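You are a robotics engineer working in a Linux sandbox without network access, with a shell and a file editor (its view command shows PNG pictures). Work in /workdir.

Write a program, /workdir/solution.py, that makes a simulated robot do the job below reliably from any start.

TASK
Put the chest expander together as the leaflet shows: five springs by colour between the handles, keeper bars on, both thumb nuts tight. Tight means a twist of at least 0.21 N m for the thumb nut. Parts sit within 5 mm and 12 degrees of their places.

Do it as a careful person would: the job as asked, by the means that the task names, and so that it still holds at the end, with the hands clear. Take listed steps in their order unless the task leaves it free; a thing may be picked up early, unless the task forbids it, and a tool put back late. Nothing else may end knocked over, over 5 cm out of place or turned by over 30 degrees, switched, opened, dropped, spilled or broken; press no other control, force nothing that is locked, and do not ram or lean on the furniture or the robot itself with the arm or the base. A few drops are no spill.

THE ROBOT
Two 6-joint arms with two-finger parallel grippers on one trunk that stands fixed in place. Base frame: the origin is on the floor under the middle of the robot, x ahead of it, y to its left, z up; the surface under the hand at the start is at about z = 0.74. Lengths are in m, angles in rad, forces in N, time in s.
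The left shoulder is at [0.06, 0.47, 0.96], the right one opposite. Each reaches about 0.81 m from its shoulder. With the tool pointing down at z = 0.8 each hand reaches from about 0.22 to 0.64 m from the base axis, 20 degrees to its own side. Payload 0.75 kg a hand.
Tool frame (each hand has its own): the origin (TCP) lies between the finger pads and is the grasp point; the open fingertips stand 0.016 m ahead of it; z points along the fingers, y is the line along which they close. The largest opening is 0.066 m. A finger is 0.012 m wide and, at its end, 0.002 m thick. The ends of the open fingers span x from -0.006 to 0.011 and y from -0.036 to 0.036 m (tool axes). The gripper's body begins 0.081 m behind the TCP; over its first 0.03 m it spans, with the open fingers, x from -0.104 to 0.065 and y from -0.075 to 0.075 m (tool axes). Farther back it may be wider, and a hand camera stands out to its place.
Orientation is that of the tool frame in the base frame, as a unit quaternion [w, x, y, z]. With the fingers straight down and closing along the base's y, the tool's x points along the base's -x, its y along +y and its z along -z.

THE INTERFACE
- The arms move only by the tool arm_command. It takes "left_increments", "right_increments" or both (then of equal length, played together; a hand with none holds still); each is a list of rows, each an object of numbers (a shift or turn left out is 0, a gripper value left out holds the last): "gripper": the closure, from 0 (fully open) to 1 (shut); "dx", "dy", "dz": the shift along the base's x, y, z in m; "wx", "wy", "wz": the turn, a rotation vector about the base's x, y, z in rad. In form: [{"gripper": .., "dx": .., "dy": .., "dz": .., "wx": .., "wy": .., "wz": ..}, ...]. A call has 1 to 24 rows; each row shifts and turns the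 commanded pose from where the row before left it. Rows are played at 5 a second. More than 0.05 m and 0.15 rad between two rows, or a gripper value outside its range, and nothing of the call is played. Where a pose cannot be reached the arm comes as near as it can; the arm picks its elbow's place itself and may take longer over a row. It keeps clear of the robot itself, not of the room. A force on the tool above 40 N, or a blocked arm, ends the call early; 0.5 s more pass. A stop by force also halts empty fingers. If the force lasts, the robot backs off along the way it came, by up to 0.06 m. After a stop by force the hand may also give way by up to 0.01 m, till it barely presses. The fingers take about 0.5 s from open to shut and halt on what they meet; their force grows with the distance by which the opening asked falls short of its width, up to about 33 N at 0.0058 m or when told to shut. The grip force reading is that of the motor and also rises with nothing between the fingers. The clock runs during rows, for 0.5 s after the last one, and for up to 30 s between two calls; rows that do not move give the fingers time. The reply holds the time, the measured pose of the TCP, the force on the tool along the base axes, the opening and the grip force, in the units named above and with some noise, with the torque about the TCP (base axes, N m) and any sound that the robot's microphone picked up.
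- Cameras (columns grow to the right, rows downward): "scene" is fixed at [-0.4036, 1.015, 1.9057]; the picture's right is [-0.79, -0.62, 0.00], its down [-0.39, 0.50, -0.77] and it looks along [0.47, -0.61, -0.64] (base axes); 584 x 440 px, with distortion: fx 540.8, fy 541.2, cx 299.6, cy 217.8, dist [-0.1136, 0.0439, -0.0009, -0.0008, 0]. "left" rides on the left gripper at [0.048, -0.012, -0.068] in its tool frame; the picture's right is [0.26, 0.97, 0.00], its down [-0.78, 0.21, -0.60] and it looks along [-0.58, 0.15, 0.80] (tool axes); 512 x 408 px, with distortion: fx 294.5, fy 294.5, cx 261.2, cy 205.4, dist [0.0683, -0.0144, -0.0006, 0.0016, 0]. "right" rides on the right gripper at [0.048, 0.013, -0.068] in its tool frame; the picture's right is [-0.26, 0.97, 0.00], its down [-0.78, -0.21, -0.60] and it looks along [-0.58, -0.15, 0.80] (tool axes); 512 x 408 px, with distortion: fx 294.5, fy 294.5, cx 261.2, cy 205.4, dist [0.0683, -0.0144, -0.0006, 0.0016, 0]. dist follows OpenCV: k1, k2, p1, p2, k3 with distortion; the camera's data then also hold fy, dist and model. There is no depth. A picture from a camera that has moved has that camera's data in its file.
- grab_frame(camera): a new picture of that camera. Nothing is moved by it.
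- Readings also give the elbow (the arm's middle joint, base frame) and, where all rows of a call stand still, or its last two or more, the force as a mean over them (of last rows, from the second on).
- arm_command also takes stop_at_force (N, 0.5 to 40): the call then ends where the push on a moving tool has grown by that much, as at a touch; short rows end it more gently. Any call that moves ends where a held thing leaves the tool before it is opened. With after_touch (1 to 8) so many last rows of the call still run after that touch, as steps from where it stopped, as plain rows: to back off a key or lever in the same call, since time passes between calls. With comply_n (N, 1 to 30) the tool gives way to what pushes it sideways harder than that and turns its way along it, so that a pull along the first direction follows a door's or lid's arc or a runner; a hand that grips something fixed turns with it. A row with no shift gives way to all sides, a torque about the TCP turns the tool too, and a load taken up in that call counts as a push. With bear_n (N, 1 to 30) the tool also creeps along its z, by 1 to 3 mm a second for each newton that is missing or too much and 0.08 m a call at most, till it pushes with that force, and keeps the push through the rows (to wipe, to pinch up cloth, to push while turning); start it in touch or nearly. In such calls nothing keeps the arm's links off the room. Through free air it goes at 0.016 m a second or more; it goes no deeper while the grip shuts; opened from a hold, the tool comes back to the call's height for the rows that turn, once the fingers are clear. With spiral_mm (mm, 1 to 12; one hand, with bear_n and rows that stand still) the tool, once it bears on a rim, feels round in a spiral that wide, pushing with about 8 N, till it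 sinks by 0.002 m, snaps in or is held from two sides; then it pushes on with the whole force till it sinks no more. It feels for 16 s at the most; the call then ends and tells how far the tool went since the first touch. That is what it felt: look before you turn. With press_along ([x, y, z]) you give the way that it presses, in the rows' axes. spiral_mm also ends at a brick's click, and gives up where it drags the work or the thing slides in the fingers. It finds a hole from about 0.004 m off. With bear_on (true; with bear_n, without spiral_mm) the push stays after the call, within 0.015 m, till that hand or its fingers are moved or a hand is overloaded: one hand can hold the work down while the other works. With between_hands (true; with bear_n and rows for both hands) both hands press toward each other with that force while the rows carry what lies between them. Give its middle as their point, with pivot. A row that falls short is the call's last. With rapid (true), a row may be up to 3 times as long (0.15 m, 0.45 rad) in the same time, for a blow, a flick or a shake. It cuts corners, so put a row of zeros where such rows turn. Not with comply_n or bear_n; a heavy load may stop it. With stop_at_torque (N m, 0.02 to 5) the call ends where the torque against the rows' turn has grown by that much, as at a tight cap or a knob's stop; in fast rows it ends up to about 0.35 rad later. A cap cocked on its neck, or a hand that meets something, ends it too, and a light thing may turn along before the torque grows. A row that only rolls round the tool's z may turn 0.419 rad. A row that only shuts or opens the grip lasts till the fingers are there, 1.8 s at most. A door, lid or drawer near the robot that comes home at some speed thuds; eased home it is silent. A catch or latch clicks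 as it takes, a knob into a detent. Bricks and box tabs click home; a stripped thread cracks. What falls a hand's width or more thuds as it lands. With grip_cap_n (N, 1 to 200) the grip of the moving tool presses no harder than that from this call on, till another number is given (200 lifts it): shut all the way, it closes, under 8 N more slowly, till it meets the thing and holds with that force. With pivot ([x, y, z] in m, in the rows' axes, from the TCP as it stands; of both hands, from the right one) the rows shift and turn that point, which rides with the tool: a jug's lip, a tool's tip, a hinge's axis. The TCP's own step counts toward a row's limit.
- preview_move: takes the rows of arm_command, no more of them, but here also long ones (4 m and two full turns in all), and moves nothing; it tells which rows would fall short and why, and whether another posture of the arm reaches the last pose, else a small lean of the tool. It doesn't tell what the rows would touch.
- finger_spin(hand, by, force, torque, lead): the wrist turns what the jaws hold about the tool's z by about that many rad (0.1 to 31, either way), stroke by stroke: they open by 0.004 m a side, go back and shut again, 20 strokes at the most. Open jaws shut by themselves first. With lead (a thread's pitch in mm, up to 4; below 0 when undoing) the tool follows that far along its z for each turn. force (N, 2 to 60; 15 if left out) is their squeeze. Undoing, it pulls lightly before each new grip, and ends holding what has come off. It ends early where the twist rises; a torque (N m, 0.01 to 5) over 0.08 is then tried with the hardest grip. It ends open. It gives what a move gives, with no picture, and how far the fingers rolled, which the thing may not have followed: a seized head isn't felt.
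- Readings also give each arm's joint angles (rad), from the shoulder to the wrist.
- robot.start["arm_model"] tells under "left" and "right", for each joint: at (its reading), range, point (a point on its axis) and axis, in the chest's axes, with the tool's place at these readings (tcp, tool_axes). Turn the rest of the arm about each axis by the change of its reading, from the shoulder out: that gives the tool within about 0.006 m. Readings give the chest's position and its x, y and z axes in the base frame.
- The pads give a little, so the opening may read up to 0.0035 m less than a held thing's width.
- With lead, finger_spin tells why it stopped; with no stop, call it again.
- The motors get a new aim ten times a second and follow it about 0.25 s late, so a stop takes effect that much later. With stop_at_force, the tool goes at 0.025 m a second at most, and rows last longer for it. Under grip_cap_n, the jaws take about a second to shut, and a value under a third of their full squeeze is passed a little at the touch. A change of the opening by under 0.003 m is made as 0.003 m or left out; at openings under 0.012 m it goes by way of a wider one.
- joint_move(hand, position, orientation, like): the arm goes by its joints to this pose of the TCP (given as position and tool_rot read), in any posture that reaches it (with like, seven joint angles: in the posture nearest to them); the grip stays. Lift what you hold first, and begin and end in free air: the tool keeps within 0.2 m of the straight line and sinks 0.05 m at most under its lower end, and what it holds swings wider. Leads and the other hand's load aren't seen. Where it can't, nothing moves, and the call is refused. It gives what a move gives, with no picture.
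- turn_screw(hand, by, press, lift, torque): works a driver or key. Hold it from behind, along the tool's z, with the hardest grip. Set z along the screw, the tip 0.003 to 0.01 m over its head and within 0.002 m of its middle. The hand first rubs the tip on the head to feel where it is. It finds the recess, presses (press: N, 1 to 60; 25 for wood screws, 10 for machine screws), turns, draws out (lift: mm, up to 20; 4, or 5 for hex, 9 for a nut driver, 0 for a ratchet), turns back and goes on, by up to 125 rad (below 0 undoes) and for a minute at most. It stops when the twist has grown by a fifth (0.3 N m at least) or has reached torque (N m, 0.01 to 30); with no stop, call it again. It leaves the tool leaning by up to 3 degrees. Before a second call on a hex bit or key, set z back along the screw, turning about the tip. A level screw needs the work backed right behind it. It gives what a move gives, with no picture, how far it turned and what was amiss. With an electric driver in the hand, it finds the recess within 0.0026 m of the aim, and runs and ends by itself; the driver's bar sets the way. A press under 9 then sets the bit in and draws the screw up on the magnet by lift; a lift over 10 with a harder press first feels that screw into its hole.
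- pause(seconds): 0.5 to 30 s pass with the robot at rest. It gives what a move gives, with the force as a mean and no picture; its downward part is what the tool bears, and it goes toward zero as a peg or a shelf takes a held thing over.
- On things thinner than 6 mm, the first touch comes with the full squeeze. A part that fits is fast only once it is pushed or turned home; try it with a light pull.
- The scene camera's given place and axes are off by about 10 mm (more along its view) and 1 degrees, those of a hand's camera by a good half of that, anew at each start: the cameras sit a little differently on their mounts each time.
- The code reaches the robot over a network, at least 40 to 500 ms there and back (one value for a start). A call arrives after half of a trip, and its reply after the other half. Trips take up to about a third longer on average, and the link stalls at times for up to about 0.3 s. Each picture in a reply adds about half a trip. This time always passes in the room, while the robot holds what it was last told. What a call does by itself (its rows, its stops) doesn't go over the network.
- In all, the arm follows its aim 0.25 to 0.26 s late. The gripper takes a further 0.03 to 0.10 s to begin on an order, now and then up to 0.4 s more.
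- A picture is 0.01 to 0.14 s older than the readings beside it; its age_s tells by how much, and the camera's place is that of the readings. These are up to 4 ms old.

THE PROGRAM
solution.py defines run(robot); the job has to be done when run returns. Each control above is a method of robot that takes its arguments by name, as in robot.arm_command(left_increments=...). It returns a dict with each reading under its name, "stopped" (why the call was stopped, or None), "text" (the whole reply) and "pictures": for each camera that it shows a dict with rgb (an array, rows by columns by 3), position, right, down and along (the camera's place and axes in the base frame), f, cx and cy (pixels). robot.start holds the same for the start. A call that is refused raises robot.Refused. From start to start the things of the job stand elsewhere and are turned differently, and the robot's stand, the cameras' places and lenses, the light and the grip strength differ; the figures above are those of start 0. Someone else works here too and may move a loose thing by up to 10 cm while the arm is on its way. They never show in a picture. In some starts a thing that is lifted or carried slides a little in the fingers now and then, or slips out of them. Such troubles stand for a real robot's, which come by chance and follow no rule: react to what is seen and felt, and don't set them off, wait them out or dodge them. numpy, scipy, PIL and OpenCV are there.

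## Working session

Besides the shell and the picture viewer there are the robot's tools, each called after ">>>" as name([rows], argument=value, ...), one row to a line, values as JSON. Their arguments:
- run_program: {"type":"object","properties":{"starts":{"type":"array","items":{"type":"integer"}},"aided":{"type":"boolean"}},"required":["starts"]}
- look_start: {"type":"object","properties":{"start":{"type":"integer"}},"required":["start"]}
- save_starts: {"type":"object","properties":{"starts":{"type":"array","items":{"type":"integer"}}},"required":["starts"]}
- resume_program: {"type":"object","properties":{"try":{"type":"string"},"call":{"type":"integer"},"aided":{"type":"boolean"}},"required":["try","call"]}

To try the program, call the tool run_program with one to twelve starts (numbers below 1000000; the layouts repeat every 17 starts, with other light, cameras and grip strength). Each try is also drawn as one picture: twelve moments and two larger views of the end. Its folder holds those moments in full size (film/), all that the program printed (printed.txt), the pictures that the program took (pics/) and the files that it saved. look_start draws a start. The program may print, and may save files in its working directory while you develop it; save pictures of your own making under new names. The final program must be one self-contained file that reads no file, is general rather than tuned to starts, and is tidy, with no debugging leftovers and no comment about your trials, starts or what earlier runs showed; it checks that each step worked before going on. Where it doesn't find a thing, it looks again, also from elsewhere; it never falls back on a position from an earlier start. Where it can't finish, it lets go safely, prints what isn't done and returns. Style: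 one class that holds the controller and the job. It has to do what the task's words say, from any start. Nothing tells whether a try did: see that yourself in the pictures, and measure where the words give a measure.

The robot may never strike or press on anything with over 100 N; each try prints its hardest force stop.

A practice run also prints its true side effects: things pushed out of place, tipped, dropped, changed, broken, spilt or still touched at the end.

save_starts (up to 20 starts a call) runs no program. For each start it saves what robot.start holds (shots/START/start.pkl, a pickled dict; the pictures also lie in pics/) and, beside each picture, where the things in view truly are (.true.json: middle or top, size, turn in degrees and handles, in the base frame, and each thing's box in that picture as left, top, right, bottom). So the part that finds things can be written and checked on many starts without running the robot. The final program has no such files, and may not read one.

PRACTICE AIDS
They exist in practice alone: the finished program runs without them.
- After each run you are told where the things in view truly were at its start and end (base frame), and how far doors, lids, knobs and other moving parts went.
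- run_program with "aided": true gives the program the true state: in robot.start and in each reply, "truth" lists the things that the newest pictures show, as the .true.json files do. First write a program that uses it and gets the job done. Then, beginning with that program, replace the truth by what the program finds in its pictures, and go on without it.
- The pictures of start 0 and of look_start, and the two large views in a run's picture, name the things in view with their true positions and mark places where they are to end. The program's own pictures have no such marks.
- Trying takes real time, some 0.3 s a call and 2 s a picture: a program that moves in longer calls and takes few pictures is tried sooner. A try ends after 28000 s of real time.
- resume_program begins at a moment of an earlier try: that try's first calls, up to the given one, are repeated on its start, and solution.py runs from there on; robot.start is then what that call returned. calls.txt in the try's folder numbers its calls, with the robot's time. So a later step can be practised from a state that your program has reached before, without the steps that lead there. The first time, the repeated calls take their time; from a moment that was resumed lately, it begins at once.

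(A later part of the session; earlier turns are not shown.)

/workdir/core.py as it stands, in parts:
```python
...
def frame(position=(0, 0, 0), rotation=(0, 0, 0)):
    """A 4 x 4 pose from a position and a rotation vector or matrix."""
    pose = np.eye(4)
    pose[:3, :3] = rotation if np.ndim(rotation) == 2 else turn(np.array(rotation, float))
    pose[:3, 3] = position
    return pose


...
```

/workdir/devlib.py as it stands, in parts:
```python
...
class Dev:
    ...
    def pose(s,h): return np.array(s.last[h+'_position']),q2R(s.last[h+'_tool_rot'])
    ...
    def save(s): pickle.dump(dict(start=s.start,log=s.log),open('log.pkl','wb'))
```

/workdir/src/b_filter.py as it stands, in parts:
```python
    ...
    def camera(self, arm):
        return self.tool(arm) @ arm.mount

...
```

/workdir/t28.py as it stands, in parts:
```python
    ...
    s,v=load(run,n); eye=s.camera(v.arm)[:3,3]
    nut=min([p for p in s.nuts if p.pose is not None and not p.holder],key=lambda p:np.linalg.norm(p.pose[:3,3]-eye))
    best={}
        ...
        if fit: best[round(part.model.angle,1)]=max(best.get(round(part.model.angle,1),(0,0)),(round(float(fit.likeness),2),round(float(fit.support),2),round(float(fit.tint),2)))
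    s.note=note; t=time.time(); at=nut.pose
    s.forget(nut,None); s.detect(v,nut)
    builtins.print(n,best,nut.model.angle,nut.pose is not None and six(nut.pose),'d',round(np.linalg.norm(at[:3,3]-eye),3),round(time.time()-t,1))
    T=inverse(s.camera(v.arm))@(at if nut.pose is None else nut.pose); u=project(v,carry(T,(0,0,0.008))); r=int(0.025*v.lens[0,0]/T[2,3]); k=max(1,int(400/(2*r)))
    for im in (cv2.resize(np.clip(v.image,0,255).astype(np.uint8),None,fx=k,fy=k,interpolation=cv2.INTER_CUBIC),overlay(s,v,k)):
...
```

```bash
cd /workdir; cat tmp/a.txt tmp/b.txt; ps aux | grep t29 | head -3
```

```text
024_start14 187:0.95/0.96/0.87 190:0.88/0.95/0.71 211:0.95/0.94/0.64 216:0.93/0.93/0.76 219:0.93/0.91/0.62 240:0.95/0.94/0.62 576:0.93/0.95/0.84 579:0.94/0.96/0.71 830:0.96/0.95/0.68 833:0.83/0.92/0.67
024_start15 188:0.92/0.93/0.76 191:0.92/0.92/0.70 216:0.88/0.89/0.63 220:0.86/0.90/0.70 223:0.87/0.89/0.64 246:0.86/0.94/0.87 599:0.92/0.92/0.69 602:0.95/0.99/0.75 836:0.87/0.88/0.90 839:0.82/0.94/0.78
024_start16 229:0.94/0.94/0.70 232:0.97/0.96/0.73 253:0.88/0.90/0.69 258:0.88/0.92/0.70 261:0.83/0.86/0.62 281:0.92/0.92/0.72 655:0.93/0.94/0.72 658:0.94/0.95/0.69 1005:0.91/0.95/0.83 1008:0.91/0.96/0.66
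024_start17 217:0.93/0.91/0.87 220:0.95/0.95/0.70 245:0.97/0.97/0.89 249:0.91/0.91/0.80 252:0.87/0.96/0.69 271:0.98/0.95/0.72 650:0.93/0.96/0.86 653:0.98/0.94/0.80 900:0.96/0.96/0.68 903:0.85/0.95/0.66
024_start21 202:0.86/0.92/0.67 205:0.94/0.96/0.73 230:0.92/0.91/0.76 234:0.93/0.92/0.72 237:0.83/0.83/0.73 257:0.90/0.88/0.80 634:0.94/0.94/0.88 637:0.97/0.93/0.81 1015:0.95/0.93/0.67 1018:0.83/0.88/0.68
022_start1 208:0.88/0.94/0.76 211:0.91/0.94/0.75 233:0.89/0.90/0.70 237:0.91/0.93/0.69 240:0.86/0.85/0.75 264:0.93/0.94/0.72 595:0.92/0.91/0.73 598:0.96/0.98/0.72 885:0.94/0.94/0.72 888:0.92/0.93/0.70 913:0.94/0.96/0.76 916:0.91/0.91/0.70
022_start2 227:0.90/0.94/0.71 230:0.90/0.94/0.66 252:0.91/0.91/0.74 256:0.92/0.92/0.64 259:0.89/0.88/0.65 280:0.85/0.86/0.78 606:0.88/0.90/0.70 609:0.93/0.94/0.68 1014:0.87/0.87/0.71 1017:0.91/0.92/0.69
022_start3 198:0.91/0.89/0.77 201:0.94/0.93/0.73 220:0.85/0.86/0.71 224:0.85/0.94/0.73 227:0.82/0.91/0.68 230:0.89/0.87/0.77 233:0.87/0.93/0.65 256:0.85/0.93/0.75 753:0.89/0.88/0.76 756:0.91/0.94/0.70 1208:0.86/0.86/0.67 1211:0.88/0.91/0.69
022_start4 
024_start23 271:0.92/0.95/0.77 274:0.87/0.97/0.72 293:0.91/0.93/0.80 296:-- 303:0.97/0.97/0.77 306:0.95/0.97/0.73 324:0.93/0.93/0.73 328:0.89/0.93/0.60 331:0.87/0.91/0.58 357:0.89/0.91/0.65 714:0.95/0.96/0.72 717:0.94/0.97/0.68 955:0.87/0.88/0.72 958:0.81/0.86/0.65
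024_start26 232:0.93/0.94/0.87 235:0.92/0.95/0.70 254:0.94/0.95/0.86 257:0.94/0.94/0.73 283:0.92/0.93/0.70 288:0.90/0.94/0.72 291:0.85/0.88/0.71 315:0.94/0.94/0.67 662:0.96/0.96/0.84 665:0.94/0.94/0.70 973:0.95/0.97/0.75 976:0.90/0.94/0.67 993:0.59/0.59/0.90<<3.1 True>> 996:0.51/0.65/0.84<<3.1 True>>
024_start27 161:0.93/0.89/0.85 164:0.89/0.90/0.71 185:0.91/0.93/0.77 189:0.88/0.90/0.73 192:0.77/0.95/0.60 216:0.93/0.94/0.74 219:0.90/0.91/0.79 222:0.87/0.86/0.71 238:0.90/0.91/0.68 241:0.90/0.92/0.79 244:0.88/0.95/0.69 260:0.89/0.90/0.79 263:0.90/0.90/0.76 266:0.88/0.93/0.69 280:0.91/0.92/0.84 283:0.91/0.92/0.76 286:0.84/0.90/0.69 304:0.91/0.91/0.77 307:0.93/0.93/0.77 310:0.92/0.94/0.69 325:0.89/0.91/0.80 328:0.91/0.92/0.74 331:0.94/0.92/0.67 345:0.92/0.91/0.76 348:0.90/0.91/0.78 351:0.92/0.93/0.69 365:0.91/0.90/0.70 368:0.86/0.88/0.77 371:0.89/0.93/0.69 385:0.91/0.91/0.74 388:0.92/0.93/0.82 391:0.95/0.93/0.66 407:0.88/0.87/0.79 410:0.93/0.94/0.80 413:0.88/0.94/0.69 432:0.91/0.92/0.80 436:0.89/0.88/0.68 439:0.89/0.93/0.70 454:0.92/0.93/0.74 457:0.91/0.92/0.77 460:0.94/0.94/0.68 476:0.90/0.92/0.78 479:0.93/0.91/0.70 482:0.94/0.95/0.71 497:0.89/0.88/0.70 500:0.92/0.92/0.67 503:0.94/0.93/0.68 522:0.87/0.92/0.75 525:0.91/0.94/0.80 528:0.84/0.87/0.70 548:0.90/0.91/0.84 551:0.88/0.87/0.78 554:0.92/0.94/0.76 569:0.88/0.89/0.79 572:0.89/0.91/0.78 575:0.90/0.94/0.70 592:0.86/0.92/0.80 595:0.91/0.91/0.77 598:0.82/0.91/0.75 614:0.92/0.91/0.79 617:0.91/0.89/0.77 620:0.88/0.94/0.69 638:0.90/0.90/0.73 641:0.88/0.90/0.80 644:0.95/0.93/0.69 660:0.90/0.89/0.76 663:0.91/0.92/0.76 666:0.84/0.92/0.66 685:0.92/0.93/0.81 688:0.86/0.88/0.74 691:0.88/0.93/0.68 709:0.88/0.90/0.74 712:0.89/0.89/0.79 715:0.94/0.92/0.72 735:0.90/0.93/0.79 738:0.93/0.91/0.70 741:0.92/0.94/0.69 759:0.88/0.89/0.71 763:0.85/0.86/0.79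 766:0.81/0.91/0.64 769:0.86/0.85/0.59 776:0.91/0.90/0.82 779:0.91/0.92/0.67 794:0.91/0.92/0.71 797:0.93/0.92/0.84 800:0.92/0.94/0.69 814:0.88/0.90/0.80 817:0.92/0.93/0.71 820:0.90/0.95/0.62 834:0.90/0.89/0.72 837:0.88/0.90/0.78 840:0.93/0.90/0.71 856:0.89/0.92/0.69 859:0.92/0.92/0.68 862:0.92/0.94/0.68 876:0.89/0.89/0.79 880:0.92/0.92/0.77 883:0.91/0.88/0.71 898:0.90/0.91/0.77 901:0.90/0.92/0.72 904:0.82/0.86/0.65 922:0.88/0.88/0.71 925:0.92/0.90/0.78 928:0.91/0.95/0.74 943:0.89/0.92/0.73 947:0.91/0.90/0.70 950:0.89/0.94/0.71 963:0.85/0.87/0.80 966:0.90/0.90/0.68 969:0.95/0.93/0.69 987:0.86/0.87/0.81 990:0.89/0.90/0.79 993:0.88/0.94/0.73 1011:0.86/0.89/0.77 1014:0.88/0.89/0.71 1017:0.85/0.93/0.69 1034:0.89/0.91/0.75 1037:0.89/0.91/0.81 1040:0.96/0.95/0.69 1054:0.90/0.90/0.82 1057:0.89/0.90/0.76 1060:0.95/0.95/0.72 1076:0.92/0.92/0.82 1079:0.90/0.90/0.77 1082:0.94/0.93/0.63 1105:0.87/0.86/0.83 1108:0.93/0.93/0.67 1111:0.89/0.88/0.67 1129:0.90/0.92/0.81 1132:0.91/0.92/0.83 1135:0.96/0.95/0.70 1149:0.90/0.90/0.72 1152:0.90/0.91/0.81 1155:0.82/0.95/0.62 1170:0.88/0.89/0.73 1174:0.90/0.91/0.84 1177:0.92/0.84/0.72 1195:0.93/0.94/0.74 1198:0.94/0.95/0.80 1201:0.83/0.92/0.69 1216:0.88/0.90/0.81 1219:0.90/0.90/0.70 1222:0.86/0.92/0.66 1243:0.91/0.92/0.82 1246:0.90/0.91/0.66 1249:0.90/0.93/0.65 1265:0.91/0.91/0.74 1268:0.86/0.90/0.67 1271:0.89/0.94/0.63 1286:0.91/0.92/0.80 1290:0.91/0.91/0.70 1293:0.91/0.93/0.65 1313:0.87/0.88/0.68 1316:0.89/0.89/0.80 1319:0.92/0.95/0.63 1340:0.91/0.88/0.71 1344:0.88/0.89/0.66 1347:0.94/0.93/0.72 1363:0.88/0.90/0.67 1366:0.88/0.90/0.77 1369:0.91/0.93/0.75 1384:0.88/0.89/0.76 1388:0.93/0.94/0.67 1391:0.86/0.92/0.81 1405:0.90/0.90/0.76 1408:0.93/0.93/0.65 1411:0.93/0.92/0.68 1426:0.89/0.89/0.72 1429:0.90/0.93/0.78 1432:0.94/0.91/0.67 1450:0.91/0.90/0.68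 1453:0.88/0.90/0.75 1456:0.93/0.95/0.64 1474:0.91/0.91/0.76 1477:0.87/0.88/0.68 1480:0.92/0.93/0.65 1494:0.89/0.89/0.83 1497:0.89/0.91/0.72 1500:0.90/0.95/0.74 1516:0.89/0.90/0.73 1519:0.87/0.88/0.70 1522:0.88/0.95/0.65 1537:0.93/0.93/0.72 1540:0.91/0.91/0.67 1543:0.92/0.96/0.71 1560:0.89/0.89/0.68 1563:0.91/0.92/0.70 1566:0.96/0.92/0.68 1582:0.90/0.89/0.67 1585:0.92/0.93/0.72 1588:0.91/0.94/0.64 1606:0.89/0.93/0.75 1609:0.90/0.91/0.63 1612:0.94/0.94/0.71 1630:0.90/0.90/0.80 1633:0.90/0.93/0.74 1636:0.89/0.93/0.66 1651:0.89/0.91/0.84 1654:0.89/0.91/0.83 1657:0.92/0.95/0.69 1674:0.91/0.92/0.71 1677:0.90/0.91/0.66 1680:0.94/0.91/0.69 1696:0.90/0.91/0.68 1699:0.90/0.92/0.78 1702:0.97/0.95/0.68 1719:0.93/0.92/0.71 1722:0.93/0.92/0.73 1725:0.95/0.94/0.73 1740:0.89/0.88/0.82 1743:0.90/0.92/0.66 1746:0.93/0.92/0.64 1762:0.92/0.93/0.79 1765:0.91/0.92/0.70 1768:0.92/0.91/0.65 1783:0.90/0.90/0.81 1786:0.87/0.86/0.81 1789:0.95/0.94/0.68 1811:0.91/0.90/0.71 1814:0.94/0.94/0.83 1817:0.81/0.88/0.66 1833:0.94/0.92/0.69 1836:0.93/0.92/0.72 1839:0.92/0.96/0.69 1856:0.91/0.91/0.80 1859:0.88/0.90/0.82 1862:0.88/0.95/0.61 1876:0.89/0.91/0.79 1879:0.90/0.89/0.69 1882:0.85/0.91/0.67 1903:0.90/0.89/0.71 1906:0.90/0.92/0.69 1909:0.95/0.94/0.67 1924:0.88/0.86/0.81 1927:0.91/0.91/0.73 1930:0.95/0.94/0.69 1951:0.90/0.89/0.70 1954:0.93/0.91/0.79 1957:0.91/0.91/0.71 1970:0.92/0.90/0.74 1973:0.89/0.90/0.74 1976:0.93/0.91/0.72 1991:0.91/0.90/0.71 1994:0.91/0.91/0.65 1997:0.94/0.92/0.64 2012:0.90/0.91/0.77 2015:0.91/0.94/0.73 2018:0.91/0.95/0.61 2034:0.92/0.94/0.84 2037:0.88/0.90/0.76 2040:0.93/0.91/0.67 2056:0.90/0.92/0.67 2059:0.91/0.92/0.84 2062:0.93/0.93/0.64 2081:0.90/0.92/0.68 2084:0.87/0.89/0.77 2087:0.95/0.98/0.64 2103:0.92/0.92/0.73 2106:0.92/0.92/0.68 2109:0.91/0.93/0.73 2124:0.89/0.88/0.71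 2128:0.90/0.92/0.69 2131:0.89/0.90/0.68 2147:0.89/0.88/0.73 2151:0.92/0.94/0.81 2154:0.96/0.95/0.65 2170:0.91/0.90/0.73 2173:0.92/0.93/0.70 2176:0.94/0.94/0.69 2192:0.90/0.90/0.71 2195:0.91/0.93/0.81 2198:0.95/0.94/0.65 2224:0.88/0.88/0.71 2227:0.90/0.94/0.82 2230:0.96/0.95/0.69 2244:0.88/0.88/0.84 2247:0.91/0.91/0.70 2250:0.94/0.91/0.62 2266:0.87/0.90/0.71 2270:0.85/0.87/0.69 2273:0.89/0.94/0.63 2291:0.91/0.91/0.77 2294:0.90/0.92/0.81 2297:0.94/0.95/0.68 2311:0.93/0.92/0.76
024_start28 
022_start5 188:0.82/0.96/0.78 191:0.91/0.95/0.75 216:0.86/0.90/0.70 221:0.92/0.95/0.61 224:0.91/0.93/0.67 247:0.94/0.93/0.81 738:0.92/0.94/0.69 741:0.96/0.90/0.68 1090:0.96/0.95/0.81 1093:0.94/0.96/0.73 1109:0.93/0.92/0.82 1112:0.98/0.96/0.70
022_start6 284:0.91/0.93/0.69 287:0.95/0.95/0.57 311:0.90/0.93/0.69 315:0.92/0.93/0.67 318:0.82/0.89/0.62 337:0.91/0.92/0.75 672:0.88/0.94/0.65 675:0.94/0.96/0.73 1607:0.91/0.89/0.70 1610:0.90/0.92/0.67
022_start7 188:0.92/0.94/0.88 191:0.91/0.92/0.74 212:0.91/0.91/0.63 217:0.95/0.96/0.74 220:0.87/0.90/0.70 241:0.90/0.91/0.81 579:0.91/0.92/0.83 582:0.93/0.94/0.71 937:0.92/0.92/0.67 940:0.84/0.87/0.67
022_start8 239:0.93/0.94/0.86 242:0.95/0.95/0.77 265:0.92/0.93/0.81 269:0.92/0.93/0.69 272:0.86/0.88/0.75 292:0.88/0.89/0.88 661:0.88/0.95/0.72 664:0.96/0.97/0.71 877:0.91/0.91/0.82 880:0.92/0.96/0.59
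agent     8378  0.0  0.0   4320  2688 ?        S    13:03   0:00 grep t29
```

```bash
cd /workdir; sleep 150; tail -n +8 tmp/b.txt | cut -c1-900; tail -n +9 tmp/a.txt | cut -c1-500; ps aux | grep t29 | wc -l; OMP_NUM_THREADS=1 python3 t28.py runs/022_start9 721 727 771 777 2>&1 | tail -5
```

```text
022_start8 239:0.93/0.94/0.86 242:0.95/0.95/0.77 265:0.92/0.93/0.81 269:0.92/0.93/0.69 272:0.86/0.88/0.75 292:0.88/0.89/0.88 661:0.88/0.95/0.72 664:0.96/0.97/0.71 877:0.91/0.91/0.82 880:0.92/0.96/0.59
022_start9 273:0.90/0.92/0.66 276:0.92/0.94/0.69 296:0.92/0.95/0.70 300:0.91/0.97/0.75 303:0.90/0.94/0.66 329:0.93/0.93/0.71 686:0.94/0.94/0.73 689:0.97/0.96/0.71
022_start10 219:0.81/0.96/0.71 222:0.83/0.94/0.74 242:0.92/0.92/0.85 246:0.90/0.93/0.63 249:0.88/0.85/0.62 269:0.90/0.92/0.66 658:0.92/0.94/0.69 661:0.94/0.93/0.75 680:0.94/0.94/0.75 683:0.92/0.96/0.70 999:0.93/0.95/0.73 1002:0.85/0.92/0.66
022_start4 
2
    ims.append(Image.fromarray(im).crop([int((u[0]-r)*k),int((u[1]-r)*k),int((u[0]+r)*k),int((u[1]+r)*k)]).resize((380,380)))
               ~~~~~~~~~~~~~~~~~~~~~~~~^^^^^^^^^^^^^^^^^^^^^^^^^^^^^^^^^^^^^^^^^^^^^^^^^^^^^^^^^^^^^^^^^^^
    raise ValueError(msg)
ValueError: Coordinate 'right' is less than 'left'
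```

View /workdir/tmp/m.png

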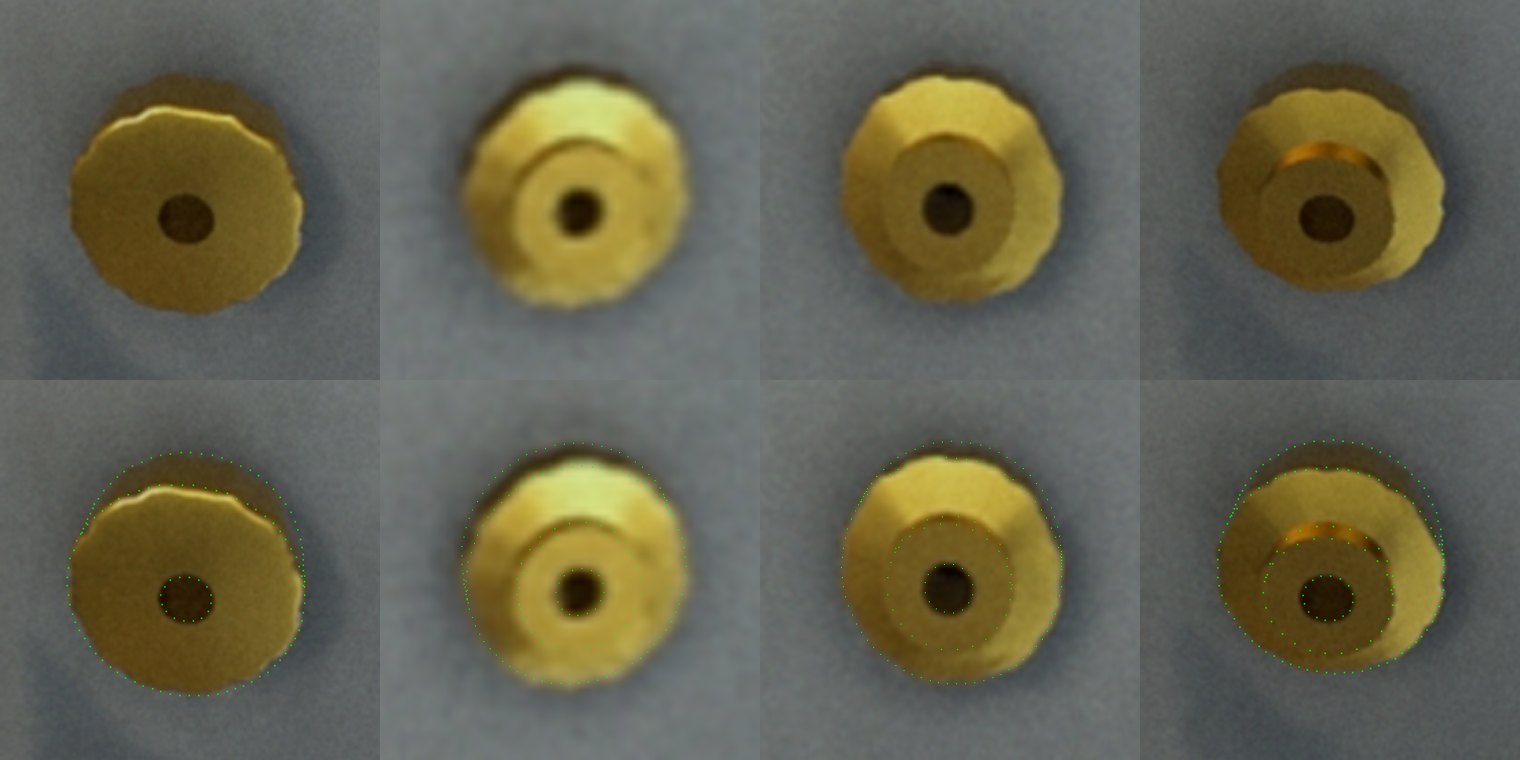

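```bash
cd /workdir; pkill -f t29.py; python3 - <<'E'
s=open('t28.py').read()
s=s.replace("nut=min([p for p in s.nuts if p.pose is not None and not p.holder],key=lambda p:np.linalg.norm(p.pose[:3,3]-eye))","nut=min([p for p in s.nuts if not p.holder],key=lambda p:-1 if p.pose is None else np.linalg.norm(p.pose[:3,3]-eye))")
s=s.replace("at=nut.pose\n","at=nut.pose if nut.pose is not None else s.camera(v.arm)@frame((0,0,0.3))\n")
s=s.replace("r=int(0.025*v.lens[0,0]/T[2,3])","r=max(10,int(0.025*v.lens[0,0]/T[2,3]))")
s=s.replace("s.note=note;","s.note=note; s.site=s.site if s.site is not None else np.eye(4);")
open('t28.py','w').write(s)
E
sed -n '/^[0-9]* started/,$p' runs/022_start9/log.txt | head -0; grep -n "L7[2-9][0-9] " runs/022_start9/log.txt | cut -c1-100 | head -30; OMP_NUM_THREADS=1 python3 t28.py runs/022_start9 721 727 771 777 2>&1 | tail -5; cp tmp/m.png tmp/m1.png;  OMP_NUM_THREADS=1 python3 t28.py runs/021_start0 994 996 1000 1003 2>&1 | tail -5; python3 -c "
from PIL import Image
a,b=Image.open('tmp/m1.png'),Image.open('tmp/m.png'); M=Image.new('RGB',(1520,1520)); M.paste(a,(0,0)); M.paste(b,(0,760)); M.resize((1100,1100)).save('tmp/m.png')"
```

```text
315:   L721 r ok ha94/0 *ha70/0 *th67/0
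317:   L727 l FAIL *ha79/0 *th--
321:   L732 l ok be100/0 ha85/0 *th85/3
323:   L735 l ok ha89/0 *th80/0
324:   L738 l ok ha73/0 ha84/0 *th67/0
326:   L752 l ok *ha95/0 *th75/0
328:   L754 r FAIL ha95/0 *ha76/0 *th--
330:   L758 l ok *ha91/0 *th79/0
332:   L760 r FAIL ha95/0 *ha73/0 *th--
339:   L769 l ok *ha93/0 *th71/0
341:   L771 r ok ha94/0 *ha72/0 *th77/0
343:   L777 l FAIL *ha75/0 *th--
347:   L782 l FAIL be99/0 ha86/0 *th--
348:   L784 l FAIL be99/0 ha87/0 *th--
349:   L787 l FAIL be100/0 ha74/0 *th--
350:   L790 l FAIL be100/0 *th--
351:   L793 l FAIL be100/0 *th--
352:   L796 l FAIL be99/0 ha89/0 *th--
353:   L799 l FAIL *th--
721 {} 0 False d 0.392 0.1
727 {0: (0.39, 0.53, 0.51), 0.7: (0.71, 0.71, 0.52), 1.6: (0.45, 0.48, 0.42), 3.1: (0.85, 0.85, 0.52)} 3.141592653589793 [303.4  73.5 764.8  -0.5   0.2   1.1] d 0.143 1.0
771 {} 0 False d 0.392 0.1
777 {} 0 False d 0.139 0.1
994 {0: (0.53, 0.79, 0.81), 0.7: (0.78, 0.78, 0.71), 1.6: (0.64, 0.64, 0.75), 3.1: (0.92, 0.92, 0.8)} 3.141592653589793 [ 355.5 -253.8  742.3   -0.7   -0.2   -2.5] d 0.273 1.5
996 {0: (0.49, 0.73, 0.81), 0.7: (0.76, 0.76, 0.72), 1.6: (0.61, 0.61, 0.78), 3.1: (0.89, 0.89, 0.79)} 3.141592653589793 [ 357.2 -251.9  742.    -0.6   -0.3   -1.6] d 0.3 1.6
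1000 {0: (0.44, 0.71, 0.75), 0.7: (0.51, 0.51, 0.69), 1.6: (0.57, 0.57, 0.75), 3.1: (0.89, 0.89, 0.73)} 3.141592653589793 [ 357.7 -253.6  744.1   -0.3   -0.7   -1.3] d 0.174 1.3
1003 {} 0 False d 0.122 0.1
```

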